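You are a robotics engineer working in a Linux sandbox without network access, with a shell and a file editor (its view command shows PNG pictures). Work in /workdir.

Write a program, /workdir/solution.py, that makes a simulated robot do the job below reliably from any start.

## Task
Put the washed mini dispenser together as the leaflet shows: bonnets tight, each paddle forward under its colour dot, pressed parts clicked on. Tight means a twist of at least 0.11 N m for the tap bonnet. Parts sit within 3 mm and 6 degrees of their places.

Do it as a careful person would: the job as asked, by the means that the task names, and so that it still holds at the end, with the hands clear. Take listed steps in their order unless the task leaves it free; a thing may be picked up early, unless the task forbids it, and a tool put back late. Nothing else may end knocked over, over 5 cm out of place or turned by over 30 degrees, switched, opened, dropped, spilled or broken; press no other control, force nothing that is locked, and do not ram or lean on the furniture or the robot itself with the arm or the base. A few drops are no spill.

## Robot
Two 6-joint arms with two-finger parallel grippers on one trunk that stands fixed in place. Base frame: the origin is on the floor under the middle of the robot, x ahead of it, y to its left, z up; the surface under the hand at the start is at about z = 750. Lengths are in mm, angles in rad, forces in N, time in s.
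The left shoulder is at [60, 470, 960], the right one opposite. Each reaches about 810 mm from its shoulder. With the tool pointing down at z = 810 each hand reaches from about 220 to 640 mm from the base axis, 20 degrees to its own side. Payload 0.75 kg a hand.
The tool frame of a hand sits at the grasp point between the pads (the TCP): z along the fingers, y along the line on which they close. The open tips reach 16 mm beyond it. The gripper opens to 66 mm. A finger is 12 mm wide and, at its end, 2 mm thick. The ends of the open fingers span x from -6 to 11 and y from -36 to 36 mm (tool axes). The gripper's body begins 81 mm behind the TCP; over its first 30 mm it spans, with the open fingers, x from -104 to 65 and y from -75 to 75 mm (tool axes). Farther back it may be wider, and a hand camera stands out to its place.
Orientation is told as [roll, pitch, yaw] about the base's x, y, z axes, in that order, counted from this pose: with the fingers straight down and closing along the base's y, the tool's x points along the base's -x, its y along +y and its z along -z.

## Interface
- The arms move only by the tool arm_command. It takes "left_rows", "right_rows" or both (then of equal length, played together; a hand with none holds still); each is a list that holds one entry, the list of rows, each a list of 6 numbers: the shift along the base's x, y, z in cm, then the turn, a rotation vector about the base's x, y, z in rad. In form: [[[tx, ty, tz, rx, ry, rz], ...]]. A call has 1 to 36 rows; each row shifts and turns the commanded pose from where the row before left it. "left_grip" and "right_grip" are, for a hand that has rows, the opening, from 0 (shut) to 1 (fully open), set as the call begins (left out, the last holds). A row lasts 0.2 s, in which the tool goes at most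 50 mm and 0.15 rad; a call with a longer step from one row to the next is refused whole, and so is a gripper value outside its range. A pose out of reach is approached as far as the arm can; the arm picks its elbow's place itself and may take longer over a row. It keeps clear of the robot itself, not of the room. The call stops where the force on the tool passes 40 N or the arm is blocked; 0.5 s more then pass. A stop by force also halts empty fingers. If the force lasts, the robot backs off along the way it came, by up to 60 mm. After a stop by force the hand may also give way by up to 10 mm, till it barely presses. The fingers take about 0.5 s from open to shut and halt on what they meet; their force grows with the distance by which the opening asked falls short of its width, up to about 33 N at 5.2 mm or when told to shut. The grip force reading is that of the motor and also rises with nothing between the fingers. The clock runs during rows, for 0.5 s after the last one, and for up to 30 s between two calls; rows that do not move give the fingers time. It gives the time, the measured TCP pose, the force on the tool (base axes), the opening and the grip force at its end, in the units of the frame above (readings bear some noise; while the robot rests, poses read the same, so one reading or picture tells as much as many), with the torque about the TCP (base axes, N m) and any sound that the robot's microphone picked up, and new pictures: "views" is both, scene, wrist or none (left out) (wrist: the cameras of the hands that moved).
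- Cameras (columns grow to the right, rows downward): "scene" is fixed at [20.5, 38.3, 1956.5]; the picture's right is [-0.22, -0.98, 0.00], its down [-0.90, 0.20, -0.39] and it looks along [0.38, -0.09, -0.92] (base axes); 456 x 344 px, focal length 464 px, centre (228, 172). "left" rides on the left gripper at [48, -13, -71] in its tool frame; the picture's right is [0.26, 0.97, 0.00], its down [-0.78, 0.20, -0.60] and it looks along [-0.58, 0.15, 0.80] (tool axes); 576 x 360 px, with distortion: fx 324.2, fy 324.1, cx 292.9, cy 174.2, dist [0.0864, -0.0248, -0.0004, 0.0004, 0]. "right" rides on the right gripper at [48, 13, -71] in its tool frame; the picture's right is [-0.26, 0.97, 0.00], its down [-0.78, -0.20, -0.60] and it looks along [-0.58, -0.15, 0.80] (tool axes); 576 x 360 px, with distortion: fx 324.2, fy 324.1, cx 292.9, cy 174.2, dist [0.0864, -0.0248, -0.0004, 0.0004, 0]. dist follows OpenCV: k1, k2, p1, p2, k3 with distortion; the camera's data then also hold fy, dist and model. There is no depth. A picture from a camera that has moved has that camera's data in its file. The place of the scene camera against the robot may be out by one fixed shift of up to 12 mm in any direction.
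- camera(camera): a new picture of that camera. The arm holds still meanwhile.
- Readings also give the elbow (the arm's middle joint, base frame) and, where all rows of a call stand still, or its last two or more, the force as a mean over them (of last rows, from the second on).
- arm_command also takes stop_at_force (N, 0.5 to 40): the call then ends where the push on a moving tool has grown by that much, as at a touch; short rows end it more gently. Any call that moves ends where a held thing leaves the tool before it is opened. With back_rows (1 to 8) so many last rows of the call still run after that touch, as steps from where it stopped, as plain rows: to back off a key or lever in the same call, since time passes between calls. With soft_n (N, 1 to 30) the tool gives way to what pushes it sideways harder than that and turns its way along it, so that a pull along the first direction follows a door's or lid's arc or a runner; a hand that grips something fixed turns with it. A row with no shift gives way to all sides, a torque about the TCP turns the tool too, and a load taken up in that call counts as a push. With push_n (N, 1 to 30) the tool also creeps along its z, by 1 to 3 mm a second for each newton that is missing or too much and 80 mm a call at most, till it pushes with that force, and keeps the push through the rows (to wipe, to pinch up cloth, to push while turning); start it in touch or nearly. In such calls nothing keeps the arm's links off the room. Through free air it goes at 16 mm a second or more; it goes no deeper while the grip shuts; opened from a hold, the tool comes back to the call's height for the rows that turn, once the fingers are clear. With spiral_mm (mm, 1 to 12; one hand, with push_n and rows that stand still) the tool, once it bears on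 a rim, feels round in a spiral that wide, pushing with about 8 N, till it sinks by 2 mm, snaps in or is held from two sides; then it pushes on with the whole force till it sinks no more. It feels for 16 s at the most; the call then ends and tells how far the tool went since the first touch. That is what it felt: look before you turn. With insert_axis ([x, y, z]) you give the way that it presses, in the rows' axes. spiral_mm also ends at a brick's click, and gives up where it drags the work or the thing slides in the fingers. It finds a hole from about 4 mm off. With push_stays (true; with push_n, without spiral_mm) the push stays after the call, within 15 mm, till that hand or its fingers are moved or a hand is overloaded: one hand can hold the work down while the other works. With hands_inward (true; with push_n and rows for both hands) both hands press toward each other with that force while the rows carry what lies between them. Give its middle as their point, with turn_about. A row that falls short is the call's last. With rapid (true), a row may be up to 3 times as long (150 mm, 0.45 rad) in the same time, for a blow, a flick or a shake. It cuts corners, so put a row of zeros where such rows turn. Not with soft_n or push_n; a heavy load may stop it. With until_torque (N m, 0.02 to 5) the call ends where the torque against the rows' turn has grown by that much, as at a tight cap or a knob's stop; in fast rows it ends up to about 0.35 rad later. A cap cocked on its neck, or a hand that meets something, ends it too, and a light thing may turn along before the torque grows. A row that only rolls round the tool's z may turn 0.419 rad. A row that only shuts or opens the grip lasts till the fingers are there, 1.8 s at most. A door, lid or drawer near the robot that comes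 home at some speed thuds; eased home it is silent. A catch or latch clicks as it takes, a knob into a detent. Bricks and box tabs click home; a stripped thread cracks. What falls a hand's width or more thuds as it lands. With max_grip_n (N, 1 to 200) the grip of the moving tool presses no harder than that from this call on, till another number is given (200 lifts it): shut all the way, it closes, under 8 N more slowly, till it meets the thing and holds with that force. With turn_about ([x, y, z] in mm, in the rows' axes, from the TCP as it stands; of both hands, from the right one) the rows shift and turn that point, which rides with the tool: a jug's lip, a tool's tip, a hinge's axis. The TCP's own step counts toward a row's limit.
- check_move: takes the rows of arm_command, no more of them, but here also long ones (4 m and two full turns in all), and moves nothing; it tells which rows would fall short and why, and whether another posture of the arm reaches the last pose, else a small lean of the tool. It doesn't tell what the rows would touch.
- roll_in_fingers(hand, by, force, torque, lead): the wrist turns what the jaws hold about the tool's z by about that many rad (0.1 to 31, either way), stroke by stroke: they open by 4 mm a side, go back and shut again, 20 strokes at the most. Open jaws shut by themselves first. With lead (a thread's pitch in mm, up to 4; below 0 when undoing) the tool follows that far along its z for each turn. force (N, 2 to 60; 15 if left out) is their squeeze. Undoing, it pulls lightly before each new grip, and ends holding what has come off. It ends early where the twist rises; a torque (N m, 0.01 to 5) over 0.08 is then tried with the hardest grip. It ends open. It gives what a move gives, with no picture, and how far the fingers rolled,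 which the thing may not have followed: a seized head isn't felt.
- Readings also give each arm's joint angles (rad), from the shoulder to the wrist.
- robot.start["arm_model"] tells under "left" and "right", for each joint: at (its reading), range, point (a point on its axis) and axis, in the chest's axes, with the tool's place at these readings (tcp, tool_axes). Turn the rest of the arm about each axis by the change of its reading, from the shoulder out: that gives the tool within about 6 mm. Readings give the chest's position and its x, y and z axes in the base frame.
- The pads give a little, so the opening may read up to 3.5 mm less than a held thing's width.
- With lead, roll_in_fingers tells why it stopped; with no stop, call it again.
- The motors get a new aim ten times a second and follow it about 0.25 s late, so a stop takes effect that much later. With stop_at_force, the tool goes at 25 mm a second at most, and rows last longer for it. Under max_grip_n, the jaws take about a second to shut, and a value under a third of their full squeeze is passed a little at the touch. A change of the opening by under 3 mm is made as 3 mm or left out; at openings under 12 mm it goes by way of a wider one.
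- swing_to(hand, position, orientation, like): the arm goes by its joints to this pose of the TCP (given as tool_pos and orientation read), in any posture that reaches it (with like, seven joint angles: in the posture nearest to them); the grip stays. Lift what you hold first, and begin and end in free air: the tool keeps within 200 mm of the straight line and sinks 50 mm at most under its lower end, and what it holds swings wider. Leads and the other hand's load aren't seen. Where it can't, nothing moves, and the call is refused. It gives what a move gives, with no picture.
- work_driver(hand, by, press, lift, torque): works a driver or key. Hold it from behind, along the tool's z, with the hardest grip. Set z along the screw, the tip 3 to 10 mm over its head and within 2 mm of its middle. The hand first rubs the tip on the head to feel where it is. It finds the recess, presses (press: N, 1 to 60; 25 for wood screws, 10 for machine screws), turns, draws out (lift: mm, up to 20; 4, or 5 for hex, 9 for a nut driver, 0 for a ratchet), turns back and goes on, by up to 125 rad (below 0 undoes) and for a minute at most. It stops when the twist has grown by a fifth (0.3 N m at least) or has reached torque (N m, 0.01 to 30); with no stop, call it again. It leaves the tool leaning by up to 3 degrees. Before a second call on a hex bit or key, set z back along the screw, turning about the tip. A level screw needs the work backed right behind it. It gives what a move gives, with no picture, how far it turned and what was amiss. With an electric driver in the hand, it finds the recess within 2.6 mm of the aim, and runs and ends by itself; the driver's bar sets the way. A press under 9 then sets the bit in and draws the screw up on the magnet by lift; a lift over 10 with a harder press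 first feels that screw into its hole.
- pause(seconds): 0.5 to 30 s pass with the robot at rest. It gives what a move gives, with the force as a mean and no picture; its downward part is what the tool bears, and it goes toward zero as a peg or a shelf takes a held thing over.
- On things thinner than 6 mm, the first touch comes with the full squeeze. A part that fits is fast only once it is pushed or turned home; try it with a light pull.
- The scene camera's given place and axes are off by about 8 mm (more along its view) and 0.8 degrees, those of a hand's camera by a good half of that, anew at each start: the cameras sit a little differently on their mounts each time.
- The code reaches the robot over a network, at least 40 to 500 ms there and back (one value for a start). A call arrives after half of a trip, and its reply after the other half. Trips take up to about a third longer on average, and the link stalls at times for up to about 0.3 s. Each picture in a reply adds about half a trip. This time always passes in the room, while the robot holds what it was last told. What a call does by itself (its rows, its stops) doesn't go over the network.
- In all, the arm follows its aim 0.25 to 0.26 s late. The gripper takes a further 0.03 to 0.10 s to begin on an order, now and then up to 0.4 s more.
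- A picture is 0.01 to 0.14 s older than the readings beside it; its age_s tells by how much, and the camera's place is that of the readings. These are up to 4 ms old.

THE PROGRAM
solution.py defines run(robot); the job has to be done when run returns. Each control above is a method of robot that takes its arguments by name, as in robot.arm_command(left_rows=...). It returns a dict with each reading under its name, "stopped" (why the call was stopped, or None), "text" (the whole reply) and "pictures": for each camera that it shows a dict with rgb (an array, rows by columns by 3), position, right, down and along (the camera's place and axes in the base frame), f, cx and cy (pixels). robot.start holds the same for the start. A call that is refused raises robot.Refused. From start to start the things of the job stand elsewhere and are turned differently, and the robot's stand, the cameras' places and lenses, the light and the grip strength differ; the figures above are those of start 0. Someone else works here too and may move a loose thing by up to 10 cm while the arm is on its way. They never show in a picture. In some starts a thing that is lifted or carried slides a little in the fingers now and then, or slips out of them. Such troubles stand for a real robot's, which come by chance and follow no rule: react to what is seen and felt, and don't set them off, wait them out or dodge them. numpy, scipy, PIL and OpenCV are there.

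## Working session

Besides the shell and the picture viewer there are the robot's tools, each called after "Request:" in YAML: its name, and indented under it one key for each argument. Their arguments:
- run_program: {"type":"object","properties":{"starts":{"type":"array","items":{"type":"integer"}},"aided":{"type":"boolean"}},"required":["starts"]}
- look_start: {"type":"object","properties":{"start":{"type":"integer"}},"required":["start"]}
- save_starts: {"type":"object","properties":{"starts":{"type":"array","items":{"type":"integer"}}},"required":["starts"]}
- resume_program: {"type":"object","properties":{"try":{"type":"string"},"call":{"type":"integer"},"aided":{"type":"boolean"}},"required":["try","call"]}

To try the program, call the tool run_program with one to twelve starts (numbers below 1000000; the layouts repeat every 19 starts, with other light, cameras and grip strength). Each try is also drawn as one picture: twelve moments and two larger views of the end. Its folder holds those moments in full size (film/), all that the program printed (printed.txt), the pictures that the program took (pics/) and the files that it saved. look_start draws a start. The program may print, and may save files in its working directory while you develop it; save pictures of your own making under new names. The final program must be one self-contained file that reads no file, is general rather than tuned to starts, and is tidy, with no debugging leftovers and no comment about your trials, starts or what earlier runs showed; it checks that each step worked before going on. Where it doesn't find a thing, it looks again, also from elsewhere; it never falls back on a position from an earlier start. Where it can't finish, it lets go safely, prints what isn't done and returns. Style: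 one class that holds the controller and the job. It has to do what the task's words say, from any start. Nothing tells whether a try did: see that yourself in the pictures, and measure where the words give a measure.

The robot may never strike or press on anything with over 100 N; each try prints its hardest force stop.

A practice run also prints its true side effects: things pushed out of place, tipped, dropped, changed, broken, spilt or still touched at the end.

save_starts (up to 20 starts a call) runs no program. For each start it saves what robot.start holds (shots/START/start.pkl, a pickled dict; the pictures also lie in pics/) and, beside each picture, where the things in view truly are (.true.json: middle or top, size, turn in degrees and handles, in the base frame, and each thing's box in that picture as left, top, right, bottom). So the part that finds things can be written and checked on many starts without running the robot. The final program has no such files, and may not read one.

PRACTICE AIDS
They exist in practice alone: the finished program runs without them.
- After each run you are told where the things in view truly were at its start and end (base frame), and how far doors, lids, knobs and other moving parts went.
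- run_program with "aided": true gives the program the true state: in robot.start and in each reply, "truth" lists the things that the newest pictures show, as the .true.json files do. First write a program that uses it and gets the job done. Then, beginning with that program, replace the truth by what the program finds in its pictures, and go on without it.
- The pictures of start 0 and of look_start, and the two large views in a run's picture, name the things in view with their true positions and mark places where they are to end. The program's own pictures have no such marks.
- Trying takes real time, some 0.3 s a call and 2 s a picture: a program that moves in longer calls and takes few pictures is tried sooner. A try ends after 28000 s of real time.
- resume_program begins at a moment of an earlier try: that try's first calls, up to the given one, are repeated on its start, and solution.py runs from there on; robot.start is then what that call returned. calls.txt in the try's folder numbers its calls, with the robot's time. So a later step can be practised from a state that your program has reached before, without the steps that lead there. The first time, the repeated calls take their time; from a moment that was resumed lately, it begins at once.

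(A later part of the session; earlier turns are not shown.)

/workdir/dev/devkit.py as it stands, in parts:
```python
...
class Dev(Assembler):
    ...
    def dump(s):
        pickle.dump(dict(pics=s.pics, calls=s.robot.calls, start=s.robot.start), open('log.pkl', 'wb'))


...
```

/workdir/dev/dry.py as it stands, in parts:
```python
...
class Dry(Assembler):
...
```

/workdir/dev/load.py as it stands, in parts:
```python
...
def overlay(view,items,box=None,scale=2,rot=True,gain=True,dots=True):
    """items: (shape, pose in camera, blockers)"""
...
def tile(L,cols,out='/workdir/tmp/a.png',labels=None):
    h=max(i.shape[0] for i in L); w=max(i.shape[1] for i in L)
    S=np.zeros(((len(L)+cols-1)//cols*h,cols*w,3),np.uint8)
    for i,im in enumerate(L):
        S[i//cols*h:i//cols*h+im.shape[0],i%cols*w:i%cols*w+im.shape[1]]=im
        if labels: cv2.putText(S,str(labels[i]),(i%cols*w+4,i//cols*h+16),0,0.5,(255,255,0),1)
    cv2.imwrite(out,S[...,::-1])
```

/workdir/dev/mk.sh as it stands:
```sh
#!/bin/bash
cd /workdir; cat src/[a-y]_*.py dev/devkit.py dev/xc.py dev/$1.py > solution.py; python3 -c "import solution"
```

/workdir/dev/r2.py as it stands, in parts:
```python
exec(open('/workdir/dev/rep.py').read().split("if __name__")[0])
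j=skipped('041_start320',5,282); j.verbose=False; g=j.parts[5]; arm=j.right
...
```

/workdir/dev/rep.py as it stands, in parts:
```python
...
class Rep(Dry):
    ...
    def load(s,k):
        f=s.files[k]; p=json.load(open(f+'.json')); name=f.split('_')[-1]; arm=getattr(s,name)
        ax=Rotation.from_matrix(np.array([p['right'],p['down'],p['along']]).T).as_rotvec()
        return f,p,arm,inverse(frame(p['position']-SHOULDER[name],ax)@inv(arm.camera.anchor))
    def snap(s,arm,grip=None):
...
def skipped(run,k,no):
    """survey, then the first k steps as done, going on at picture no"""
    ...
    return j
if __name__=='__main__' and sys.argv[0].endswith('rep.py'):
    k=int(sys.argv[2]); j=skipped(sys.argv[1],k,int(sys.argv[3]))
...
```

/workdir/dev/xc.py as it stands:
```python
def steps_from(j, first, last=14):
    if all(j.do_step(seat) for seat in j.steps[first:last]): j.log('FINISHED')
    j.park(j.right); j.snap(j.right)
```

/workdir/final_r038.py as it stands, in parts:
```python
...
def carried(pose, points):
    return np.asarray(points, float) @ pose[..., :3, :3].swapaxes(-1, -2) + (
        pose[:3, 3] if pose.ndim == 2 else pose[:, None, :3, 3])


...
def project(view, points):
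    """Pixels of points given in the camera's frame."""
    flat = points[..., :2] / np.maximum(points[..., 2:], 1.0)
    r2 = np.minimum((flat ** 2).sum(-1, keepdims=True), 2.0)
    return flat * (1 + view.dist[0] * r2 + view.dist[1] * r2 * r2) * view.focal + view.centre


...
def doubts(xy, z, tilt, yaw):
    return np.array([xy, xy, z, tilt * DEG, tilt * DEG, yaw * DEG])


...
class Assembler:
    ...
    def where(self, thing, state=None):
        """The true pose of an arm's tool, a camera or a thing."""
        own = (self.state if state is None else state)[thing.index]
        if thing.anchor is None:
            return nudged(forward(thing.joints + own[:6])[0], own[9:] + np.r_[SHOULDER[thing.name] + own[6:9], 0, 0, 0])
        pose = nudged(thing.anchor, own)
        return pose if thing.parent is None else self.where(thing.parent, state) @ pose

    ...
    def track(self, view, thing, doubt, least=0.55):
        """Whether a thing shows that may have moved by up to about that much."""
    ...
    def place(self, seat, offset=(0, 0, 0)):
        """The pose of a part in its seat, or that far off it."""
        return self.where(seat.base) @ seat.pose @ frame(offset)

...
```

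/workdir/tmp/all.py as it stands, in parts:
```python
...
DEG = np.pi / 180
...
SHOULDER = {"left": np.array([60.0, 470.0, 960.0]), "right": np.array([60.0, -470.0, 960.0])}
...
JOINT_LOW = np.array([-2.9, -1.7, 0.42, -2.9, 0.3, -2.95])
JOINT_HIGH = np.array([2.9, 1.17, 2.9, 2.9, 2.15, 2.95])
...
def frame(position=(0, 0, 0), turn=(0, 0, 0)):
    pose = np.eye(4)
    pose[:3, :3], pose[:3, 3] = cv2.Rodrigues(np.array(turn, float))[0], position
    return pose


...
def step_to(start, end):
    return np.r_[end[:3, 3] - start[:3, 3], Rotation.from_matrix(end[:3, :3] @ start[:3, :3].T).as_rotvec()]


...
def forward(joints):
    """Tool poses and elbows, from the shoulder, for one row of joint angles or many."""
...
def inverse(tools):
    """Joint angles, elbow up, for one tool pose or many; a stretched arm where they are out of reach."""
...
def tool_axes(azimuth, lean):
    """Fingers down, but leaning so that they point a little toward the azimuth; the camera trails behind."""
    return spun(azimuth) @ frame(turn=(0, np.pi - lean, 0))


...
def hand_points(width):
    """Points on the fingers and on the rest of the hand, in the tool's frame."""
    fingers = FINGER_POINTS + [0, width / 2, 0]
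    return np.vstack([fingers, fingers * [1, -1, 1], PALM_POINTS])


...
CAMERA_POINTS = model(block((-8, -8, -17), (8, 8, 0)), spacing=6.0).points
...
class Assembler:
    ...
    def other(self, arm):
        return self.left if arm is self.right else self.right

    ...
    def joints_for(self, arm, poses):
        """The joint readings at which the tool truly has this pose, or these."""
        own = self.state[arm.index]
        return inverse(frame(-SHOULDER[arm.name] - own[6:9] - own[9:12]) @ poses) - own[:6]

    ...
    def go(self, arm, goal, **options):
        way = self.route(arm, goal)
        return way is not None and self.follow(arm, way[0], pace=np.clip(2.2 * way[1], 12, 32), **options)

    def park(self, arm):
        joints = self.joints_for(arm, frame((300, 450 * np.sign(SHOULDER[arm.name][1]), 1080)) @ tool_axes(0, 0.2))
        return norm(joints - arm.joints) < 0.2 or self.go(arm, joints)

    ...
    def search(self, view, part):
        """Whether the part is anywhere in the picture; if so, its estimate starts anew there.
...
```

```bash
cd /workdir && cat > dev/ins.py <<'EOF'
import re,glob,sys,collections
cnt=collections.defaultdict(list)
for f in sorted(glob.glob('runs/03[3-9]_*/dev.txt')+glob.glob('runs/04[2-9]_*/dev.txt')):
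    step=None; L=[]
    for l in list(open(f))+['x STEP 99 end']:
        m=re.search(r'STEP (\d+) (.*)',l)
        if m or ('settled' in l):
            if L:
                n=sum(' lower 8' in x for x in L); a=sum(bool(re.search(r'lower 8 2 \[',x)) for x in L); cnt[step].append((n,a))
                if sys.argv[1:] and sys.argv[1] in step and a: print(f); print(''.join(re.sub(r'(lag \[.*?\]|F \[.*?\]|Tz \S+)','',x)[:150].rstrip()+'\n' for x in L))
            L=[]
            if m: step=m.group(2)
        if 'settled' in l or (L and (' lower ' in l or 'misfit' in l)): L.append(l)
for k,v in cnt.items(): print(k,len(v),'with asides',sum(a>0 for n,a in v),sorted(a for n,a in v if a), 'lowers',collections.Counter(n for n,a in v if not a).most_common())
EOF
python3 dev/ins.py bonnet | cut -c1-170 | tail -120
```

```text
runs/034_start115/dev.txt
[418 1462s] settled  w 32.0 q3 1.23  part [-0.25 -1.53 24.43 -1.19 -0.19  0.07]  <[475.0, -213.0, 947.0] yaw -60.0 tilt 1 z [934.0, 961.0]>
[419 1467s] lower 8 0 0  w 32.0 q3 1.23  part [ 1.71 -2.18 14.87 -0.52  0.02 -0.05]  <[477.0, -213.0, 938.0] yaw -60.0 tilt 1 z [925.0, 951.0]>
[420 1474s] lower 8 0.0 0  w 32.0 q3 1.23  part [ 0.99 -1.43 10.63 -0.    0.27 -0.  ]  <[477.0, -213.0, 933.0] yaw -60.0 tilt 0 z [920.0, 946.0]>
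[421 1477s] lower 8 0.0 0  w 32.0 q3 1.23  part [ 0.89 -1.46  9.67  0.1   0.32  0.12]  <[477.0, -213.0, 933.0] yaw -60.0 tilt 0 z [920.0, 946.0]>
[422 1481s] lower 8 2.5 0  w 32.0 q3 1.23  part [ 1.   -1.74  9.69  0.23  0.07  0.02]  <[477.0, -213.0, 933.0] yaw -60.0 tilt 0 z [920.0, 946.0]>
[423 1485s] lower 8 2 [ 2.84 -1.64  0.  ]  w 32.0 q3 1.22  part [ 2.72 -0.9  10.27 -0.18 -0.13 -0.17]  <[478.0, -212.0, 933.0] yaw -60.0 tilt 1 z [920
[424 1489s] lower 8 2 [-0.   -3.27  0.  ]  w 32.0 q3 1.22  part [ 1.61 -1.68 10.22  0.21  0.12 -0.04]  <[478.0, -213.0, 933.0] yaw -60.0 tilt 1 z [920
[425 1494s] lower 8 2 [-2.84 -1.64  0.  ]  w 32.0 q3 1.22  part [ 0.56 -2.99 10.3   0.75  0.32 -0.15]  <[477.0, -214.0, 933.0] yaw -60.0 tilt 0 z [920
[426 1498s] lower 8 2 [-2.84  1.64  0.  ]  w 32.0 q3 1.21  part [ 0.55 -2.63 10.44  0.83  0.68  0.07]  <[477.0, -214.0, 933.0] yaw -60.0 tilt 0 z [920
[427 1503s] lower 8 2 [0.   3.27 0.  ]  w 32.0 q3 1.21  part [ 0.71 -1.5   9.94  0.73  0.63 -0.02]  <[477.0, -213.0, 933.0] yaw -59.0 tilt 0 z [920.0,
[428 1508s] lower 8 2 [2.84 1.64 0.  ]  w 32.0 q3 1.21  part [ 4.24  0.73  9.47 -0.05  0.13  0.02]  <[480.0, -211.0, 933.0] yaw -59.0 tilt 1 z [919.0,
[429 1513s] lower 8 5.0 0  w 32.0 q3 1.20  part [ 2.19 -0.62  9.17  0.9   0.27 -0.07]  <[478.0, -212.0, 932.0] yaw -59.0 tilt 2 z [919.0, 946.0]>
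[430 1516s] lower 8 7.5 0  w 32.0 q3 1.19  part [ 1.85 -0.84  8.74  1.31  0.22  0.15]  <[478.0, -212.0, 932.0] yaw -60.0 tilt 3 z [918.0, 946.0]>

runs/034_start117/dev.txt
[384 1185s] settled  w 32.2 q3 1.11  part [-0.04 -0.09 23.1  -0.24 -0.56 -0.16]  <[380.0, 51.0, 945.0] yaw 175.0 tilt 1 z [932.0, 958.0]>
[385 1189s] lower 8 0 0  w 32.2 q3 1.11  part [-0.24 -0.07 14.85  0.07 -0.08 -0.15]  <[379.0, 52.0, 938.0] yaw 175.0 tilt 0 z [925.0, 951.0]>
[386 1194s] lower 8 0.0 0  w 32.2 q3 1.11  part [ 0.89  2.2  10.5  -0.09 -0.31 -0.07]  <[381.0, 53.0, 933.0] yaw 175.0 tilt 0 z [920.0, 946.0]>
[387 1197s] lower 8 0.0 0  w 32.2 q3 1.11  part [ 0.81  2.02 10.42 -0.06 -0.26 -0.07]  <[381.0, 53.0, 933.0] yaw 175.0 tilt 0 z [920.0, 946.0]>
[388 1202s] lower 8 2.5 0  w 32.2 q3 1.11  part [ 0.81  2.02 10.42 -0.06 -0.26 -0.07]  <[381.0, 53.0, 933.0] yaw 175.0 tilt 0 z [920.0, 946.0]>
[389 1205s] lower 8 2 [ 2.84 -1.64  0.  ]  w 32.2 q3 1.11  part [ 0.9   2.22 10.55 -0.07 -0.33 -0.12]  <[381.0, 53.0, 933.0] yaw 175.0 tilt 1 z [919.0
[390 1209s] lower 8 2 [-0.   -3.27  0.  ]  w 32.2 q3 1.11  part [-0.79 -0.57  6.12  0.29  0.77  0.16]  <[379.0, 51.0, 929.0] yaw 175.0 tilt 0 z [916.0
[394 1219s] misfit bonnet [-0.34 -0.48  6.81  0.21  0.29 -0.08] False <[379.0, 51.0, 929.0] yaw 174.0 tilt 0 z [916.0, 942.0]> <[466.0, -3.0, 870.0] y
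[440 1652s] misfit bonnet [ 0.16 -2.26  0.51 -0.29  0.16 -0.01] False <[380.0, 25.0, 923.0] yaw 166.0 tilt 0 z [910.0, 936.0]> <[471.0, -20.0, 870.0]
[459 1763s] misfit bonnet [ 0.16 -0.06  0.83 -0.24 -0.05  0.  ] False <[382.0, 7.0, 923.0] yaw 170.0 tilt 0 z [910.0, 936.0]> <[477.0, -32.0, 870.0] y
[471 1865s] misfit bonnet [-0.7  -1.15  0.87  0.14  0.23 -0.  ] True <[382.0, 7.0, 923.0] yaw 170.0 tilt 0 z [910.0, 936.0]> <[477.0, -32.0, 870.0] ya

runs/034_start126/dev.txt
[427 1427s] settled  w 32.2 q3 1.10  part [ 0.31  0.1  23.25 -0.26 -0.34 -0.  ]  <[444.0, 32.0, 945.0] yaw 172.0 tilt 1 z [932.0, 959.0]>
[428 1432s] lower 8 0 0  w 32.2 q3 1.10  part [ 0.06 -0.73 14.09  0.27  0.42 -0.08]  <[444.0, 32.0, 936.0] yaw 172.0 tilt 0 z [923.0, 949.0]>
[429 1439s] lower 8 0.0 0  w 32.2 q3 1.11  part [ 0.11  1.33 10.8   0.45  0.   -0.15]  <[444.0, 34.0, 933.0] yaw 172.0 tilt 0 z [920.0, 946.0]>
[430 1443s] lower 8 0.0 0  w 32.2 q3 1.10  part [ 0.07  1.27 11.26  0.49  0.05 -0.15]  <[444.0, 33.0, 933.0] yaw 172.0 tilt 0 z [920.0, 946.0]>
[431 1451s] lower 8 2.5 0  w 32.2 q3 1.10  part [ 0.09  1.27 11.25  0.44  0.09 -0.05]  <[444.0, 33.0, 933.0] yaw 172.0 tilt 0 z [920.0, 946.0]>
[432 1456s] lower 8 2 [ 2.84 -1.64  0.  ]  w 32.2 q3 1.10  part [ 0.93  1.36 10.26  0.57 -0.01 -0.11]  <[445.0, 34.0, 933.0] yaw 172.0 tilt 1 z [920.0
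[433 1462s] lower 8 2 [-0.   -3.27  0.  ]  w 32.2 q3 1.10  part [-1.15 -1.    6.77  1.33  0.86 -0.12]  <[443.0, 31.0, 929.0] yaw 171.0 tilt 0 z [916.0
[437 1474s] misfit bonnet [-0.64 -0.45  6.79  0.21  0.26 -0.02] False <[443.0, 31.0, 929.0] yaw 172.0 tilt 0 z [916.0, 942.0]> <[534.0, -16.0, 870.0]
[479 1982s] misfit bonnet [-1.56 -0.56  0.64  0.29  0.13 -0.  ] True <[440.0, 25.0, 923.0] yaw 173.0 tilt 0 z [910.0, 936.0]> <[532.0, -19.0, 870.0] y

runs/036_start137/dev.txt
[427 1649s] settled  w 32.2 q3 1.22  part [ 0.54  0.3  23.97 -0.4  -0.11  0.06]  <[463.0, -97.0, 947.0] yaw 42.0 tilt 1 z [934.0, 960.0]>
[428 1655s] lower 8 0 0  w 32.2 q3 1.22  part [ 0.68  0.39 18.12  0.02  0.27  0.06]  <[463.0, -97.0, 940.0] yaw 42.0 tilt 0 z [927.0, 953.0]>
[429 1662s] lower 8 0.0 0  w 32.2 q3 1.22  part [ 1.26  0.88 14.6   0.23  0.46  0.06]  <[464.0, -96.0, 937.0] yaw 42.0 tilt 0 z [924.0, 950.0]>
[430 1666s] lower 8 0.0 0  w 32.2 q3 1.21  part [ 1.49  1.05 12.65  0.52  0.74  0.05]  <[464.0, -96.0, 935.0] yaw 42.0 tilt 1 z [921.0, 948.0]>
[431 1670s] lower 8 2.5 0  w 32.2 q3 1.21  part [ 1.08  1.23 10.96  0.68  0.73  0.04]  <[464.0, -96.0, 933.0] yaw 42.0 tilt 1 z [920.0, 946.0]>
[432 1674s] lower 8 5.0 0  w 32.2 q3 1.21  part [ 0.91  0.51  8.68  0.88  1.02 -0.06]  <[464.0, -97.0, 932.0] yaw 42.0 tilt 1 z [919.0, 946.0]>
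[433 1679s] lower 8 5.0 0  w 32.2 q3 1.21  part [ 1.05  0.35  8.69  0.84  1.06 -0.05]  <[464.0, -97.0, 932.0] yaw 42.0 tilt 2 z [918.0, 945.0]>
[434 1685s] lower 8 2 [ 2.84 -1.64  0.  ]  w 32.2 q3 1.21  part [ 1.12  0.41  9.28  0.86  1.04 -0.17]  <[464.0, -97.0, 932.0] yaw 42.0 tilt 2 z [918.0
[435 1689s] lower 8 2 [-0.   -3.27  0.  ]  w 32.2 q3 1.21  part [1.41 0.21 9.87 0.9  0.99 0.12]  <[464.0, -97.0, 932.0] yaw 42.0 tilt 2 z [918.0, 946.
[436 1694s] lower 8 2 [-2.84 -1.64  0.  ]  w 32.2 q3 1.21  part [-0.82  0.18  8.92  1.46  0.97  0.07]  <[462.0, -97.0, 931.0] yaw 42.0 tilt 3 z [918.0
[437 1698s] lower 8 2 [-2.84  1.64  0.  ]  w 32.2 q3 1.20  part [-0.19  0.45  9.96  1.38  0.97  0.07]  <[463.0, -97.0, 932.0] yaw 42.0 tilt 3 z [919.0
[438 1702s] lower 8 2 [0.   3.27 0.  ]  w 32.2 q3 1.20  part [0.31 1.57 9.7  1.19 0.93 0.1 ]  <[463.0, -96.0, 932.0] yaw 42.0 tilt 3 z [919.0, 946.0]>
[439 1707s] lower 8 2 [2.84 1.64 0.  ]  w 32.2 q3 1.20  part [2.32 1.7  9.56 0.77 0.97 0.04]  <[465.0, -95.0, 932.0] yaw 42.0 tilt 3 z [919.0, 946.0]>
[440 1715s] lower 8 7.5 0  w 32.0 q3 1.20  part [ 1.55  0.71  7.17  1.17  1.37 -0.07]  <[463.0, -97.0, 931.0] yaw 43.0 tilt 7 z [916.0, 946.0]>

runs/036_start137/dev.txt
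[592 2512s] settled  w 31.5 q3 1.00  part [ 0.38  0.47 28.28 -0.27 -0.12  0.16]  <[463.0, -97.0, 950.0] yaw -36.0 tilt 0 z [937.0, 963.0]>
[593 2518s] lower 8 0 0  w 31.5 q3 0.99  part [ 0.36  0.44 27.78 -0.19 -0.04  0.16]  <[463.0, -97.0, 950.0] yaw -36.0 tilt 0 z [937.0, 963.0]>
[594 2523s] lower 8 2.5 0  w 31.5 q3 0.99  part [ 0.5   0.55 26.83 -0.06  0.08  0.16]  <[463.0, -97.0, 950.0] yaw -36.0 tilt 0 z [937.0, 963.0]>
[595 2528s] lower 8 2 [ 2.84 -1.64  0.  ]  w 31.5 q3 0.99  part [ 0.46  0.53 26.69  0.08  0.17 -0.02]  <[463.0, -97.0, 949.0] yaw -36.0 tilt 0 z [936.
[596 2535s] lower 8 5.0 0  w 31.5 q3 0.99  part [ 0.61  0.37 26.69  0.05  0.2  -0.13]  <[463.0, -97.0, 949.0] yaw -36.0 tilt 0 z [936.0, 962.0]>
[597 2542s] lower 8 2 [-0.   -3.27  0.  ]  w 31.5 q3 0.98  part [-0.97 -1.07 24.89  0.6   0.71 -0.14]  <[462.0, -99.0, 947.0] yaw -36.0 tilt 1 z [934.
[598 2551s] lower 8 7.5 0  w 31.5 q3 0.99  part [-0.46 -2.07 22.77  0.66  0.73 -0.  ]  <[462.0, -99.0, 946.0] yaw -36.0 tilt 2 z [932.0, 959.0]>
[599 2556s] lower 8 7.5 0  w 31.5 q3 0.99  part [-0.38 -2.54 22.14  0.82  0.64 -0.12]  <[462.0, -99.0, 945.0] yaw -36.0 tilt 3 z [931.0, 959.0]>
[600 2566s] lower 8 2 [-2.84 -1.64  0.  ]  w 31.5 q3 0.99  part [-0.89 -3.01 22.07  0.94  0.75 -0.12]  <[462.0, -100.0, 945.0] yaw -36.0 tilt 3 z [931
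[601 2571s] lower 8 2 [-2.84  1.64  0.  ]  w 31.5 q3 0.99  part [-0.79 -2.08 22.15  0.74  0.73 -0.  ]  <[462.0, -99.0, 945.0] yaw -36.0 tilt 4 z [931.
[602 2576s] lower 8 2 [0.   3.27 0.  ]  w 31.5 q3 0.99  part [-0.63 -1.25 21.63  0.42  0.81  0.06]  <[462.0, -98.0, 945.0] yaw -36.0 tilt 4 z [931.0,

runs/036_start137/dev.txt
[610 2620s] settled  w 31.5 q3 0.90  part [ 0.27 -0.58 25.26 -1.13 -0.71 -0.08]  <[463.0, -97.0, 949.0] yaw -35.0 tilt 2 z [935.0, 962.0]>
[611 2625s] lower 8 0 0  w 31.5 q3 0.90  part [ 0.75 -0.17 24.11 -1.1  -0.68 -0.09]  <[463.0, -97.0, 947.0] yaw -35.0 tilt 2 z [934.0, 961.0]>
[612 2629s] lower 8 2.5 0  w 31.5 q3 0.90  part [-0.18 -0.4  20.91 -0.59 -0.39  0.15]  <[463.0, -97.0, 946.0] yaw -35.0 tilt 5 z [931.0, 960.0]>
[613 2633s] lower 8 2.5 0  w 31.4 q3 0.90  part [ 0.04  0.4  19.87 -0.6  -0.56  0.15]  <[463.0, -97.0, 945.0] yaw -35.0 tilt 6 z [930.0, 960.0]>
[614 2639s] lower 8 5.0 0  w 31.2 q3 0.90  part [-0.45 -0.66 13.39  0.    0.13 -0.09]  <[461.0, -99.0, 940.0] yaw -36.0 tilt 17 z [921.0, 958.0]>
[615 2645s] lower 8 5.0 0  w 31.2 q3 0.90  part [-0.62 -0.82 10.22  0.3   0.4  -0.09]  <[460.0, -99.0, 938.0] yaw -36.0 tilt 24 z [918.0, 958.0]>
[616 2649s] lower 8 5.0 0  w 31.2 q3 0.90  part [-0.62 -0.82 10.22  0.3   0.4  -0.09]  <[461.0, -98.0, 937.0] yaw -36.0 tilt 22 z [918.0, 957.0]>
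[617 2654s] lower 8 2 [ 2.84 -1.64  0.  ]  w 31.2 q3 0.89  part [-0.47 -0.09  9.54  0.37  0.31  0.02]  <[461.0, -98.0, 937.0] yaw -36.0 tilt 20 z [918
[618 2658s] lower 8 2 [-0.   -3.27  0.  ]  w 31.2 q3 0.89  part [-1.36 -2.91  6.89  1.21  0.83  0.14]  <[460.0, -101.0, 934.0] yaw -36.0 tilt 22 z [91
[626 2683s] misfit bonnet [ 1.11 -3.26  6.68  0.27 -0.32 -0.11] False <[488.0, -76.0, 927.0] yaw -37.0 tilt 68 z [901.0, 954.0]> <[554.0, -143.0, 870.
[639 2723s] misfit bonnet [ 2.07 -4.37  6.2   0.34 -0.15 -0.11] False <[488.0, -76.0, 927.0] yaw -37.0 tilt 68 z [901.0, 954.0]> <[554.0, -143.0, 870.

runs/036_start144/dev.txt
[508 2262s] settled  w 31.9 q3 1.41  part [ 1.77  0.6  24.83 -0.39 -0.45 -0.13]  <[355.0, -130.0, 947.0] yaw -82.0 tilt 1 z [934.0, 960.0]>
[509 2267s] lower 8 0 0  w 31.9 q3 1.41  part [ 1.56  0.29 17.2   0.31  0.42 -0.08]  <[355.0, -131.0, 940.0] yaw -81.0 tilt 0 z [927.0, 953.0]>
[510 2272s] lower 8 0.0 0  w 31.9 q3 1.40  part [ 1.32 -0.03 10.32  0.96  1.23 -0.05]  <[355.0, -131.0, 933.0] yaw -81.0 tilt 2 z [919.0, 947.0]>
[511 2276s] lower 8 0.0 0  w 31.9 q3 1.40  part [1.82 0.53 9.83 0.97 1.25 0.11]  <[356.0, -130.0, 933.0] yaw -80.0 tilt 2 z [919.0, 947.0]>
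[512 2281s] lower 8 2.5 0  w 31.9 q3 1.39  part [2.54 1.39 9.88 1.12 1.43 0.03]  <[356.0, -130.0, 933.0] yaw -80.0 tilt 3 z [918.0, 947.0]>
[513 2286s] lower 8 2 [ 2.84 -1.64  0.  ]  w 31.9 q3 1.38  part [ 3.35  0.93  9.56  1.36  1.54 -0.18]  <[356.0, -130.0, 933.0] yaw -80.0 tilt 3 z [918
[514 2290s] lower 8 2 [-0.   -3.27  0.  ]  w 31.9 q3 1.38  part [ 2.53  0.59 10.06  1.63  1.7   0.01]  <[356.0, -130.0, 933.0] yaw -79.0 tilt 4 z [918
[515 2294s] lower 8 2 [-2.84 -1.64  0.  ]  w 31.9 q3 1.38  part [ 1.86 -0.3   9.84  1.8   2.09  0.13]  <[355.0, -131.0, 933.0] yaw -78.0 tilt 3 z [918
[516 2297s] lower 8 2 [-2.84  1.64  0.  ]  w 31.7 q3 1.38  part [-1.11 -0.46  5.95  2.46  2.74  0.18]  <[353.0, -131.0, 929.0] yaw -76.0 tilt 0 z [916
[520 2306s] misfit bonnet [-0.17  0.31  6.32  0.18 -0.1   0.16] False <[353.0, -130.0, 929.0] yaw -76.0 tilt 0 z [916.0, 942.0]> <[445.0, -86.0, 870.0
[573 2764s] misfit bonnet [ 0.01  0.11  0.09  0.16 -0.03  0.  ] True <[353.0, -135.0, 923.0] yaw -128.0 tilt 0 z [910.0, 936.0]> <[445.0, -88.0, 870.0

runs/037_start161/dev.txt
[380 1503s] settled  w 32.1 q3 1.35  part [-0.06 -0.63 24.94 -0.73 -0.34  0.14]  <[374.0, -48.0, 946.0] yaw 172.0 tilt 1 z [933.0, 960.0]>
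[381 1508s] lower 8 0 0  w 32.1 q3 1.35  part [ 0.48 -0.57 15.85 -0.37  0.38  0.17]  <[375.0, -47.0, 938.0] yaw 172.0 tilt 1 z [925.0, 951.0]>
[382 1514s] lower 8 0.0 0  w 32.1 q3 1.35  part [ 0.77  1.5  10.44 -0.21  0.41 -0.14]  <[375.0, -45.0, 933.0] yaw 172.0 tilt 0 z [920.0, 946.0]>
[383 1518s] lower 8 0.0 0  w 32.1 q3 1.35  part [ 0.53  1.14 10.37 -0.15  0.51 -0.14]  <[375.0, -45.0, 933.0] yaw 172.0 tilt 1 z [920.0, 946.0]>
[384 1523s] lower 8 2.5 0  w 32.1 q3 1.35  part [ 0.52  1.16 10.39 -0.13  0.49  0.1 ]  <[375.0, -45.0, 933.0] yaw 173.0 tilt 1 z [919.0, 946.0]>
[385 1527s] lower 8 2 [ 2.84 -1.64  0.  ]  w 32.1 q3 1.35  part [ 0.35 -0.07  7.6   0.37  0.77 -0.02]  <[375.0, -47.0, 930.0] yaw 173.0 tilt 4 z [915.
[389 1540s] misfit bonnet [-0.03  0.39  6.3   0.37 -0.93  0.11] False <[374.0, -47.0, 929.0] yaw 172.0 tilt 0 z [916.0, 942.0]> <[464.0, -97.0, 870.0]
[443 2024s] misfit bonnet [ 0.14 -0.07  0.2   0.21 -0.14 -0.  ] True <[372.0, -50.0, 923.0] yaw 159.0 tilt 0 z [910.0, 936.0]> <[462.0, -99.0, 870.0]

baffle 36 with asides 0 [] lowers [(1, 24), (2, 9), (4, 2), (3, 1)]
collar 36 with asides 0 [] lowers [(2, 30), (3, 3), (1, 3)]
spike 36 with asides 0 [] lowers [(2, 27), (3, 9)]
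filter 36 with asides 7 [1, 1, 1, 2, 2, 2, 2] lowers [(2, 17), (6, 5), (5, 3), (3, 3), (1, 1)]
pan 38 with asides 3 [1, 6, 6] lowers [(2, 28), (6, 5), (4, 1), (1, 1)]
grille 36 with asides 11 [1, 2, 2, 2, 2, 2, 2, 2, 2, 3, 3] lowers [(1, 19), (2, 3), (3, 2), (0, 1)]
plunger 63 with asides 0 [] lowers [(3, 39), (2, 12), (4, 11), (7, 1)]
spring 66 with asides 0 [] lowers [(4, 33), (5, 23), (6, 3), (8, 3), (7, 2), (9, 1), (3, 1)]
bonnet 70 with asides 8 [1, 2, 2, 2, 4, 5, 6, 6] lowers [(2, 32), (3, 21), (4, 5), (0, 4)]
red paddle 32 with asides 0 [] lowers [(3, 12), (2, 9), (4, 5), (5, 2), (1, 2), (0, 1), (7, 1)]
blue paddle 29 with asides 0 [] lowers [(3, 16), (2, 8), (4, 3), (5, 2)]
```

```bash
cd /workdir && cat > dev/x13.py <<'EOF'
def experiment(j):
    import re
    out = []
    j.robot.owner = None
    for arm in (j.right, j.left):
        sg = 1 if arm is j.right else -1
        j.park(j.other(arm))
        j.go(arm, j.joints_for(arm, frame((330, -30 * sg, 1060)) @ tool_axes(0.4 * sg, 0.2)))
        for y, az, lean in product((-90, 0, 90), (-30, -10, 15, 50, 90), (0, 15, 28, 38)):
            if arm is j.left and y: continue
            poses = [frame((x, y * sg, 768)) @ tool_axes(az * sg * DEG, lean * DEG) for x in np.arange(300, 195, -3)]
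            here = frame(SHOULDER[arm.name]) @ forward(arm.aim)[0]
            rows = np.array([step_to(a, b) for a, b in zip([here] + poses, poses)]) * [.1, .1, .1, 1, 1, 1]
            try:
                t = j.robot.check_move(**{arm.name + '_rows': [rows.tolist()]})['text']
            except Exception as e:
                t = repr(e)
            out.append((arm.name, y * sg, az * sg, lean, t))
    pickle.dump(out, open('body.pkl', 'wb'))
EOF
dev/mk.sh x13
```

```text
(no output)
```

Request:
run_program:
  starts: [320]
  aided: true

```text
start 320: the program ran to its end; ended at 51 s after 84 calls; force stops 0; side effects: none; picture: runs/043_start320/film.png
truly, at the start (base frame, mm): mini dispenser middle [450.0, -40.0, 870.0], turned -90.0 degrees; bottle collar middle [365.0, 201.0, 778.0], turned -79.0 degrees; tap plunger middle [301.0, -212.0, 780.0], turned -91.0 degrees; tap plunger middle [363.0, -213.0, 780.0], turned -91.0 degrees; tap spring middle [362.0, -263.0, 763.0], turned -91.0 degrees; drip pan middle [518.0, -329.0, 766.0], turned -91.0 degrees; drip grille middle [432.0, -327.0, 769.0], turned -91.0 degrees; tank baffle middle [504.0, 218.0, 771.0], turned -79.0 degrees; bottle spike middle [334.0, 332.0, 773.0], turned -79.0 degrees; air filter middle [394.0, 315.0, 764.0], turned -3.0 degrees; tap bonnet middle [299.0, -318.0, 767.0], turned -91.0 degrees; red paddle middle [329.0, -376.0, 764.0], turned -91.0 degrees; tap bonnet middle [361.0, -319.0, 767.0], turned -91.0 degrees; blue paddle middle [328.0, -436.0, 764.0], turned -91.0 degrees; parts tray middle [410.0, 255.0, 756.0], turned -79.0 degrees; parts tray middle [410.0, -326.0, 756.0], turned -91.0 degrees
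truly, at the end (base frame, mm): mini dispenser middle [450.0, -40.0, 870.0], turned -90.0 degrees; bottle collar middle [365.0, 201.0, 778.0], turned -79.0 degrees; tap plunger middle [301.0, -212.0, 780.0], turned -91.0 degrees; tap plunger middle [363.0, -213.0, 780.0], turned -91.0 degrees; drip pan middle [518.0, -329.0, 766.0], turned -91.0 degrees; drip grille middle [432.0, -327.0, 769.0], turned -91.0 degrees; tank baffle middle [504.0, 218.0, 771.0], turned -79.0 degrees; bottle spike middle [334.0, 332.0, 773.0], turned -79.0 degrees; air filter middle [394.0, 315.0, 764.0], turned -3.0 degrees; tap bonnet middle [299.0, -318.0, 767.0], turned -91.0 degrees; red paddle middle [329.0, -376.0, 764.0], turned -91.0 degrees; tap bonnet middle [361.0, -319.0, 767.0], turned -91.0 degrees; blue paddle middle [328.0, -436.0, 764.0], turned -91.0 degrees; parts tray middle [410.0, -326.0, 756.0], turned -91.0 degrees; parts tray middle [410.0, 255.0, 756.0], turned -79.0 degrees
calls 84 pics 0 real 119
```

```bash
cd /workdir && cp final_r038.py solution.py && cat > dev/r3.py <<'EOF'
exec(open('/workdir/dev/rep.py').read().split("if __name__")[0])
j=skipped('041_start315',11,514); j.verbose=False; arm=j.right; L=[]
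nos=[int(os.path.basename(f)[:3]) for f in j.files]
pl,sp=j.steps[7].part,j.steps[9].part
for no,w in ((390,66),(424,12),(427,12),(435,66),(523,32),(526,32),(542,66),(544,66)):
    j.at=nos.index(no); f,p,a,q=j.load(j.at); arm.joints=q; arm.width=w; v=j.snap(arm); j.track(v,j.dispenser,doubts(5,0,0,1.5))
    T=inv(j.where(arm.camera))@j.place(j.steps[7]); u=project(v,carried(T,[0,0,38])); h=90 if no<544 else 45
    L.append(overlay(v,[(pl.shape,T,[])],(*(u-h),*(u+h)),430/(2*h)))
tile(L,4,labels=[390,424,427,435,523,526,542,544])
EOF
python3 dev/r3.py | tail -1
```

```text
[544] pic dispenser OK share 0.86 n 197 surprise 0.5 step [-0.74 -0.1  -0.4  -0.    0.01 -0.  ] [447.13 -92.26 750.  ]
```

View /workdir/tmp/a.png

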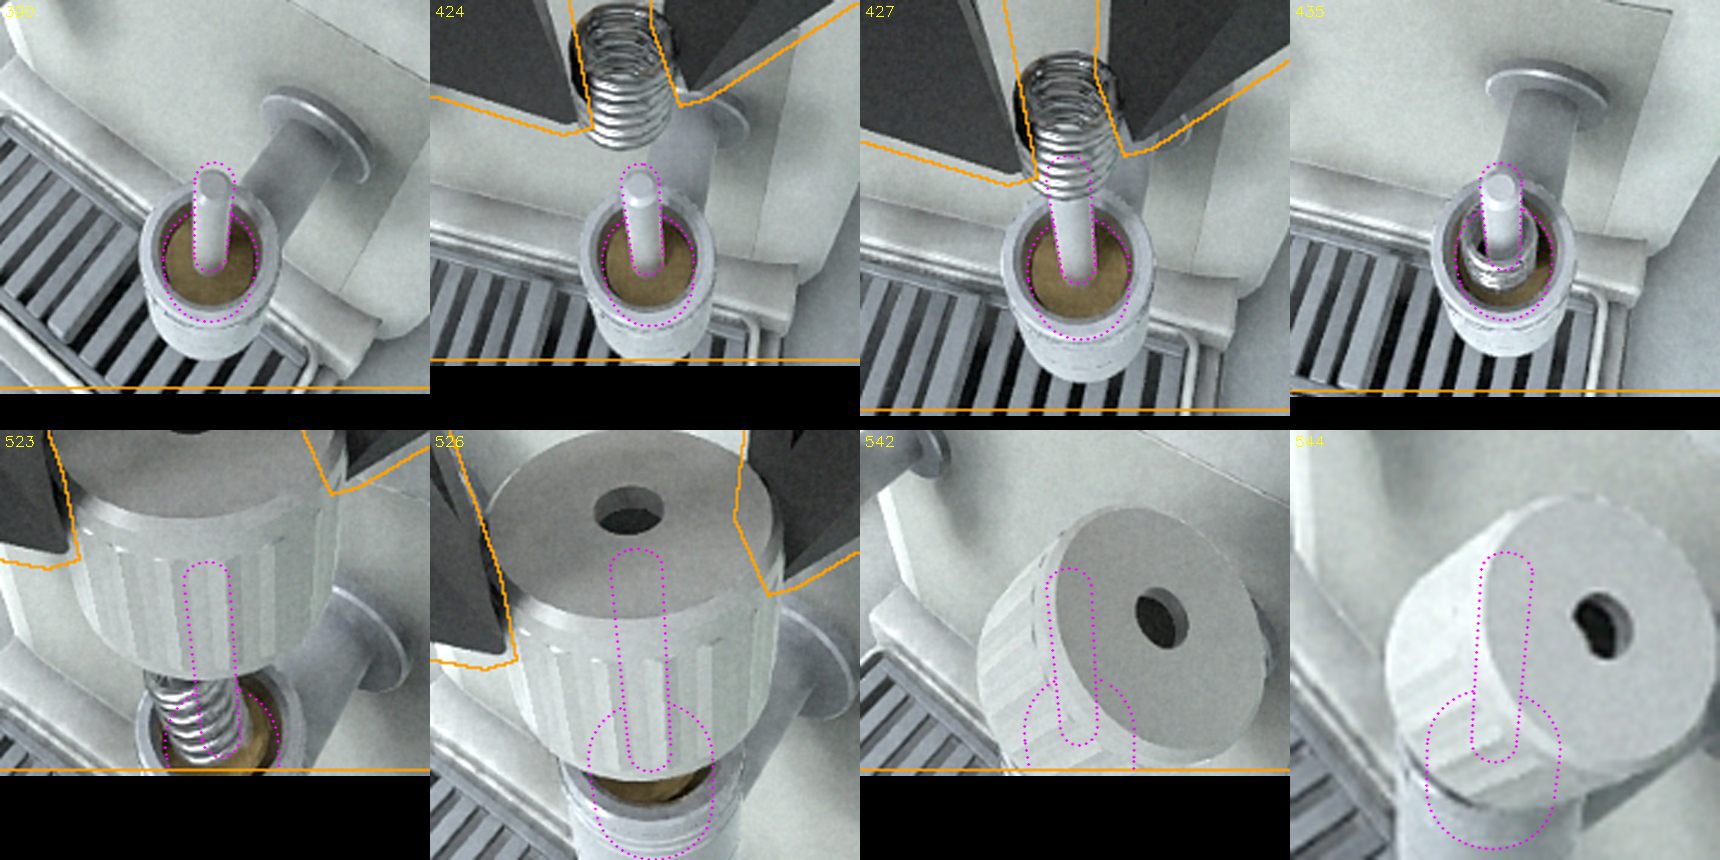

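```bash
cd /workdir && cat > dev/r4.py <<'EOF'
exec(open('/workdir/dev/dry.py').read())
import re
j=Dry(320)
for name,y,az,lean,t in pickle.load(open('/workdir/runs/043_start320/body.pkl','rb')):
    arm=getattr(j,name); m=re.search(r'short: row ([0-9, ]*) \(row \d+: ([^;]*); short by ([0-9.]+)',t)
    rows=[int(x) for x in m.group(1).split(',')] if m else []
    k=35
    while k in rows: k-=1
    lim=300-3*(k-1)
    T=frame((lim,y,768))@tool_axes(az*DEG,lean*DEG); q=inverse(frame(-SHOULDER[name])@T)
    B=carried(T,hand_points(66)); C=carried(T@arm.camera.anchor,CAMERA_POINTS); W=T[:3,3]-200*T[:3,2]
    def room(P,c): return np.minimum(P[:,0]+np.maximum(P[:,2]-800,0)-c,np.maximum(P[:,0]-167,P[:,2]-836))
    rb,rc=room(B,218),room(C,170)
    print(name,y,az,lean,'last free x',lim,'rows',len(rows),m and m.group(2)[:32],'| body %.0f'%rb.min(),B[rb.argmin()].round(),'cam %.0f'%rc.min(),C[rc.argmin()].round(),'wrist',W.round(), 'ok' if ((q>JOINT_LOW)&(q<JOINT_HIGH)).all() else 'LIM')
EOF
python3 dev/r4.py
```

```text
right -90 -30 0 last free x 228 rows 10 the arm would meet the robot's b | body -33 [ 185. -129.  800.] cam 12 [179. -50. 844.] wrist [228. -90. 968.] ok
right -90 -30 15 last free x 243 rows 15 the arm would meet the robot's b | body -29 [ 189. -126.  800.] cam 7 [174. -40. 828.] wrist [198. -64. 961.] ok
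right -90 -30 28 last free x 258 rows 20 the arm would meet the robot's b | body -27 [ 180. -124.  811.] cam 12 [179. -35. 808.] wrist [177. -43. 945.] ok
right -90 -30 38 last free x 276 rows 26 the arm would meet the robot's b | body -27 [ 176. -119.  815.] cam 22 [192. -32. 791.] wrist [169. -28. 926.] ok
right -90 -10 0 last free x 213 rows 5 the arm would meet the robot's b | body -32 [ 186. -142.  800.] cam -1 [165. -60. 835.] wrist [213. -90. 968.] ok
right -90 -10 15 last free x 258 rows 20 the arm would meet the robot's b | body 1 [ 219. -142.  800.] cam 9 [176. -67. 828.] wrist [207. -81. 961.] ok
right -90 -10 28 last free x 267 rows 23 the arm would meet the robot's b | body -2 [ 205. -149.  811.] cam 7 [174. -65. 808.] wrist [175. -74. 945.] ok
right -90 -10 38 last free x 273 rows 25 the arm would meet the robot's b | body -14 [ 189. -151.  815.] cam 4 [174. -64. 791.] wrist [152. -69. 926.] ok
right -90 15 0 last free x 219 rows 7 the arm would meet the robot's b | body -31 [187. -41. 800.] cam -1 [163. -83. 835.] wrist [219. -90. 968.] ok
right -90 15 15 last free x 261 rows 21 the arm would meet the robot's b | body 0 [218. -42. 800.] cam 10 [177. -88. 829.] wrist [ 211. -103.  961.] ok
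right -90 15 28 last free x 270 rows 24 the arm would meet the robot's b | body -3 [203. -37. 811.] cam 7 [174. -91. 810.] wrist [ 179. -114.  945.] ok
right -90 15 38 last free x 279 rows 27 the arm would meet the robot's b | body -13 [190. -36. 815.] cam 8 [178. -92. 793.] wrist [ 160. -122.  926.] ok
right -90 50 0 last free x 240 rows 14 the arm would meet the robot's b | body -32 [186. -68. 800.] cam 15 [ 182. -122.  848.] wrist [240. -90. 968.] ok
right -90 50 15 last free x 255 rows 19 the arm would meet the robot's b | body -26 [192. -75. 800.] cam 18 [ 185. -136.  829.] wrist [ 222. -130.  961.] ok
right -90 50 28 last free x 267 rows 23 the arm would meet the robot's b | body -25 [182. -85. 811.] cam 22 [ 189. -145.  810.] wrist [ 207. -162.  945.] LIM
right -90 50 38 last free x 279 rows 27 the arm would meet the robot's b | body -28 [175. -97. 815.] cam 27 [ 197. -150.  793.] wrist [ 200. -184.  926.] LIM
right -90 90 0 last free x 237 rows 13 the arm would meet the robot's b | body -37 [ 181. -108.  800.] cam 46 [ 213. -152.  848.] wrist [237. -90. 968.] ok
right -90 90 15 last free x 249 rows 17 the arm would meet the robot's b | body -27 [ 191. -119.  800.] cam 58 [ 225. -171.  829.] wrist [ 249. -142.  961.] ok
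right -90 90 28 last free x 252 rows 18 the arm would meet the robot's b | body -26 [ 189. -130.  803.] cam 61 [ 228. -183.  810.] wrist [ 252. -184.  945.] LIM
right -90 90 38 last free x 252 rows 18 the arm would meet the robot's b | body -33 [ 184. -147.  802.] cam 58 [ 228. -188.  793.] wrist [ 252. -213.  926.] ok
right 0 -30 0 last free x 228 rows 10 the arm would meet the robot's b | body -33 [185. -39. 800.] cam 12 [179.  40. 844.] wrist [228.   0. 968.] ok
right 0 -30 15 last free x 243 rows 15 the arm would meet the robot's b | body -29 [189. -36. 800.] cam 7 [174.  50. 828.] wrist [198.  26. 961.] ok
right 0 -30 28 last free x 258 rows 20 the arm would meet the robot's b | body -27 [180. -34. 811.] cam 12 [179.  55. 808.] wrist [177.  47. 945.] ok
right 0 -30 38 last free x 276 rows 26 the arm would meet the robot's b | body -27 [176. -29. 815.] cam 22 [192.  58. 791.] wrist [169.  62. 926.] ok
right 0 -10 0 last free x 213 rows 5 the arm would meet the robot's b | body -32 [186. -52. 800.] cam -1 [165.  30. 835.] wrist [213.   0. 968.] ok
right 0 -10 15 last free x 258 rows 20 the arm would meet the robot's b | body 1 [219. -52. 800.] cam 9 [176.  23. 828.] wrist [207.   9. 961.] ok
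right 0 -10 28 last free x 267 rows 23 the arm would meet the robot's b | body -2 [205. -59. 811.] cam 7 [174.  25. 808.] wrist [175.  16. 945.] ok
right 0 -10 38 last free x 273 rows 25 the arm would meet the robot's b | body -14 [189. -61. 815.] cam 4 [174.  26. 791.] wrist [152.  21. 926.] ok
right 0 15 0 last free x 219 rows 7 the arm would meet the robot's b | body -31 [187.  49. 800.] cam -1 [163.   7. 835.] wrist [219.  -0. 968.] ok
right 0 15 15 last free x 261 rows 21 the arm would meet the robot's b | body 0 [218.  48. 800.] cam 10 [177.   2. 829.] wrist [211. -13. 961.] ok
right 0 15 28 last free x 270 rows 24 the arm would meet the robot's b | body -3 [203.  53. 811.] cam 7 [174.  -1. 810.] wrist [179. -24. 945.] ok
right 0 15 38 last free x 279 rows 27 the arm would meet the robot's b | body -13 [190.  54. 815.] cam 8 [178.  -2. 793.] wrist [160. -32. 926.] ok
right 0 50 0 last free x 240 rows 14 the arm would meet the robot's b | body -32 [186.  22. 800.] cam 15 [182. -32. 848.] wrist [240.  -0. 968.] ok
right 0 50 15 last free x 255 rows 19 the arm would meet the robot's b | body -26 [192.  15. 800.] cam 18 [185. -46. 829.] wrist [222. -40. 961.] ok
right 0 50 28 last free x 267 rows 23 the arm would meet the robot's b | body -25 [182.   5. 811.] cam 22 [189. -55. 810.] wrist [207. -72. 945.] ok
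right 0 50 38 last free x 279 rows 27 the arm would meet the robot's b | body -28 [175.  -7. 815.] cam 27 [197. -60. 793.] wrist [200. -94. 926.] LIM
right 0 90 0 last free x 237 rows 13 the arm would meet the robot's b | body -37 [181. -18. 800.] cam 46 [213. -62. 848.] wrist [237.  -0. 968.] ok
right 0 90 15 last free x 249 rows 17 the arm would meet the robot's b | body -27 [191. -29. 800.] cam 58 [225. -81. 829.] wrist [249. -52. 961.] ok
right 0 90 28 last free x 252 rows 18 the arm would meet the robot's b | body -26 [189. -40. 803.] cam 61 [228. -93. 810.] wrist [252. -94. 945.] ok
right 0 90 38 last free x 252 rows 18 the arm would meet the robot's b | body -33 [184. -57. 802.] cam 58 [228. -98. 793.] wrist [ 252. -123.  926.] ok
right 90 -30 0 last free x 228 rows 17 joint 2 at its end (1 is at the  | body -33 [185.  51. 800.] cam 12 [179. 130. 844.] wrist [228.  90. 968.] ok
right 90 -30 15 last free x 303 rows 35 joint 2 at its end (1 is at the  | body 31 [249.  54. 800.] cam 67 [234. 140. 828.] wrist [258. 116. 961.] LIM
right 90 -30 28 last free x 303 rows 35 joint 2 at its end (1 is at the  | body 18 [225.  56. 811.] cam 57 [224. 145. 808.] wrist [222. 137. 945.] LIM
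right 90 -30 38 last free x 303 rows 35 joint 2 at its end (1 is at the  | body -0 [203.  61. 815.] cam 49 [219. 148. 791.] wrist [196. 152. 926.] LIM
right 90 -10 0 last free x 213 rows 12 joint 2 at its end (1 is at the  | body -32 [186.  38. 800.] cam -1 [165. 120. 835.] wrist [213.  90. 968.] ok
right 90 -10 15 last free x 258 rows 21 joint 2 at its end (1 is at the  | body 1 [219.  38. 800.] cam 9 [176. 113. 828.] wrist [207.  99. 961.] ok
right 90 -10 28 last free x 267 rows 23 the arm would meet the robot's b | body -2 [205.  31. 811.] cam 7 [174. 115. 808.] wrist [175. 106. 945.] ok
right 90 -10 38 last free x 273 rows 27 joint 2 at its end (1 is at the  | body -14 [189.  29. 815.] cam 4 [174. 116. 791.] wrist [152. 111. 926.] LIM
right 90 15 0 last free x 219 rows 14 joint 2 at its end (1 is at the  | body -31 [187. 139. 800.] cam -1 [163.  97. 835.] wrist [219.  90. 968.] ok
right 90 15 15 last free x 261 rows 21 the arm would meet the robot's b | body 0 [218. 138. 800.] cam 10 [177.  92. 829.] wrist [211.  77. 961.] ok
right 90 15 28 last free x 270 rows 24 the arm would meet the robot's b | body -3 [203. 143. 811.] cam 7 [174.  89. 810.] wrist [179.  66. 945.] ok
right 90 15 38 last free x 279 rows 27 the arm would meet the robot's b | body -13 [190. 144. 815.] cam 8 [178.  88. 793.] wrist [160.  58. 926.] ok
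right 90 50 0 last free x 240 rows 21 joint 2 at its end (1 is at the  | body -32 [186. 112. 800.] cam 15 [182.  58. 848.] wrist [240.  90. 968.] ok
right 90 50 15 last free x 255 rows 19 the arm would meet the robot's b | body -26 [192. 105. 800.] cam 18 [185.  44. 829.] wrist [222.  50. 961.] ok
right 90 50 28 last free x 267 rows 23 the arm would meet the robot's b | body -25 [182.  95. 811.] cam 22 [189.  35. 810.] wrist [207.  18. 945.] ok
right 90 50 38 last free x 279 rows 27 the arm would meet the robot's b | body -28 [175.  83. 815.] cam 27 [197.  30. 793.] wrist [200.  -4. 926.] ok
right 90 90 0 last free x 237 rows 19 joint 2 at its end (1 is at the  | body -37 [181.  72. 800.] cam 46 [213.  28. 848.] wrist [237.  90. 968.] ok
right 90 90 15 last free x 249 rows 17 the arm would meet the robot's b | body -27 [191.  61. 800.] cam 58 [225.   9. 829.] wrist [249.  38. 961.] ok
right 90 90 28 last free x 252 rows 18 the arm would meet the robot's b | body -26 [189.  50. 803.] cam 61 [228.  -3. 810.] wrist [252.  -4. 945.] ok
right 90 90 38 last free x 252 rows 18 the arm would meet the robot's b | body -33 [184.  33. 802.] cam 58 [228.  -8. 793.] wrist [252. -33. 926.] ok
left 0 30 0 last free x 231 rows 11 the arm would meet the robot's b | body -30 [188.  39. 800.] cam 13 [178. -42. 849.] wrist [231.  -0. 968.] ok
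left 0 30 15 last free x 243 rows 15 the arm would meet the robot's b | body -29 [189.  36. 800.] cam 7 [174. -51. 829.] wrist [198. -26. 961.] ok
left 0 30 28 last free x 261 rows 21 the arm would meet the robot's b | body -24 [183.  34. 811.] cam 15 [182. -57. 808.] wrist [180. -47. 945.] ok
left 0 30 38 last free x 276 rows 26 the arm would meet the robot's b | body -27 [176.  29. 815.] cam 22 [192. -59. 791.] wrist [169. -62. 926.] ok
left 0 10 0 last free x 216 rows 6 the arm would meet the robot's b | body -29 [189.  52. 800.] cam -1 [162. -17. 835.] wrist [216.  -0. 968.] ok
left 0 10 15 last free x 258 rows 20 the arm would meet the robot's b | body 1 [219.  52. 800.] cam 9 [176. -24. 829.] wrist [207.  -9. 961.] ok
left 0 10 28 last free x 270 rows 24 the arm would meet the robot's b | body 1 [208.  59. 811.] cam 10 [177. -26. 808.] wrist [178. -16. 945.] ok
left 0 10 38 last free x 276 rows 26 the arm would meet the robot's b | body -11 [192.  61. 815.] cam 7 [177. -27. 791.] wrist [155. -21. 926.] ok
left 0 -15 0 last free x 219 rows 7 the arm would meet the robot's b | body -31 [187. -49. 800.] cam -1 [163.   8. 835.] wrist [219.   0. 968.] ok
left 0 -15 15 last free x 261 rows 21 the arm would meet the robot's b | body 0 [218. -48. 800.] cam 9 [176.  -3. 830.] wrist [211.  13. 961.] ok
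left 0 -15 28 last free x 273 rows 25 the arm would meet the robot's b | body -0 [206. -53. 811.] cam 10 [177.  -0. 810.] wrist [182.  24. 945.] ok
left 0 -15 38 last free x 279 rows 27 the arm would meet the robot's b | body -13 [190. -54. 815.] cam 7 [177.   1. 793.] wrist [160.  32. 926.] ok
left 0 -50 0 last free x 240 rows 14 the arm would meet the robot's b | body -32 [186. -22. 800.] cam 14 [181.  32. 849.] wrist [240.   0. 968.] ok
left 0 -50 15 last free x 255 rows 19 the arm would meet the robot's b | body -26 [192. -15. 800.] cam 17 [184.  46. 830.] wrist [222.  40. 961.] ok
left 0 -50 28 last free x 267 rows 23 the arm would meet the robot's b | body -25 [182.  -5. 811.] cam 21 [188.  55. 810.] wrist [207.  72. 945.] ok
left 0 -50 38 last free x 282 rows 28 the arm would meet the robot's b | body -25 [178.   7. 815.] cam 29 [199.  60. 793.] wrist [203.  94. 926.] LIM
left 0 -90 0 last free x 237 rows 13 the arm would meet the robot's b | body -37 [181.  18. 800.] cam 45 [212.  62. 849.] wrist [237.   0. 968.] ok
left 0 -90 15 last free x 249 rows 17 the arm would meet the robot's b | body -27 [191.  29. 800.] cam 57 [224.  81. 830.] wrist [249.  52. 961.] ok
left 0 -90 28 last free x 252 rows 18 the arm would meet the robot's b | body -26 [189.  40. 803.] cam 60 [227.  93. 810.] wrist [252.  94. 945.] ok
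left 0 -90 38 last free x 252 rows 18 the arm would meet the robot's b | body -33 [184.  57. 802.] cam 57 [227.  99. 793.] wrist [252. 123. 926.] ok
```

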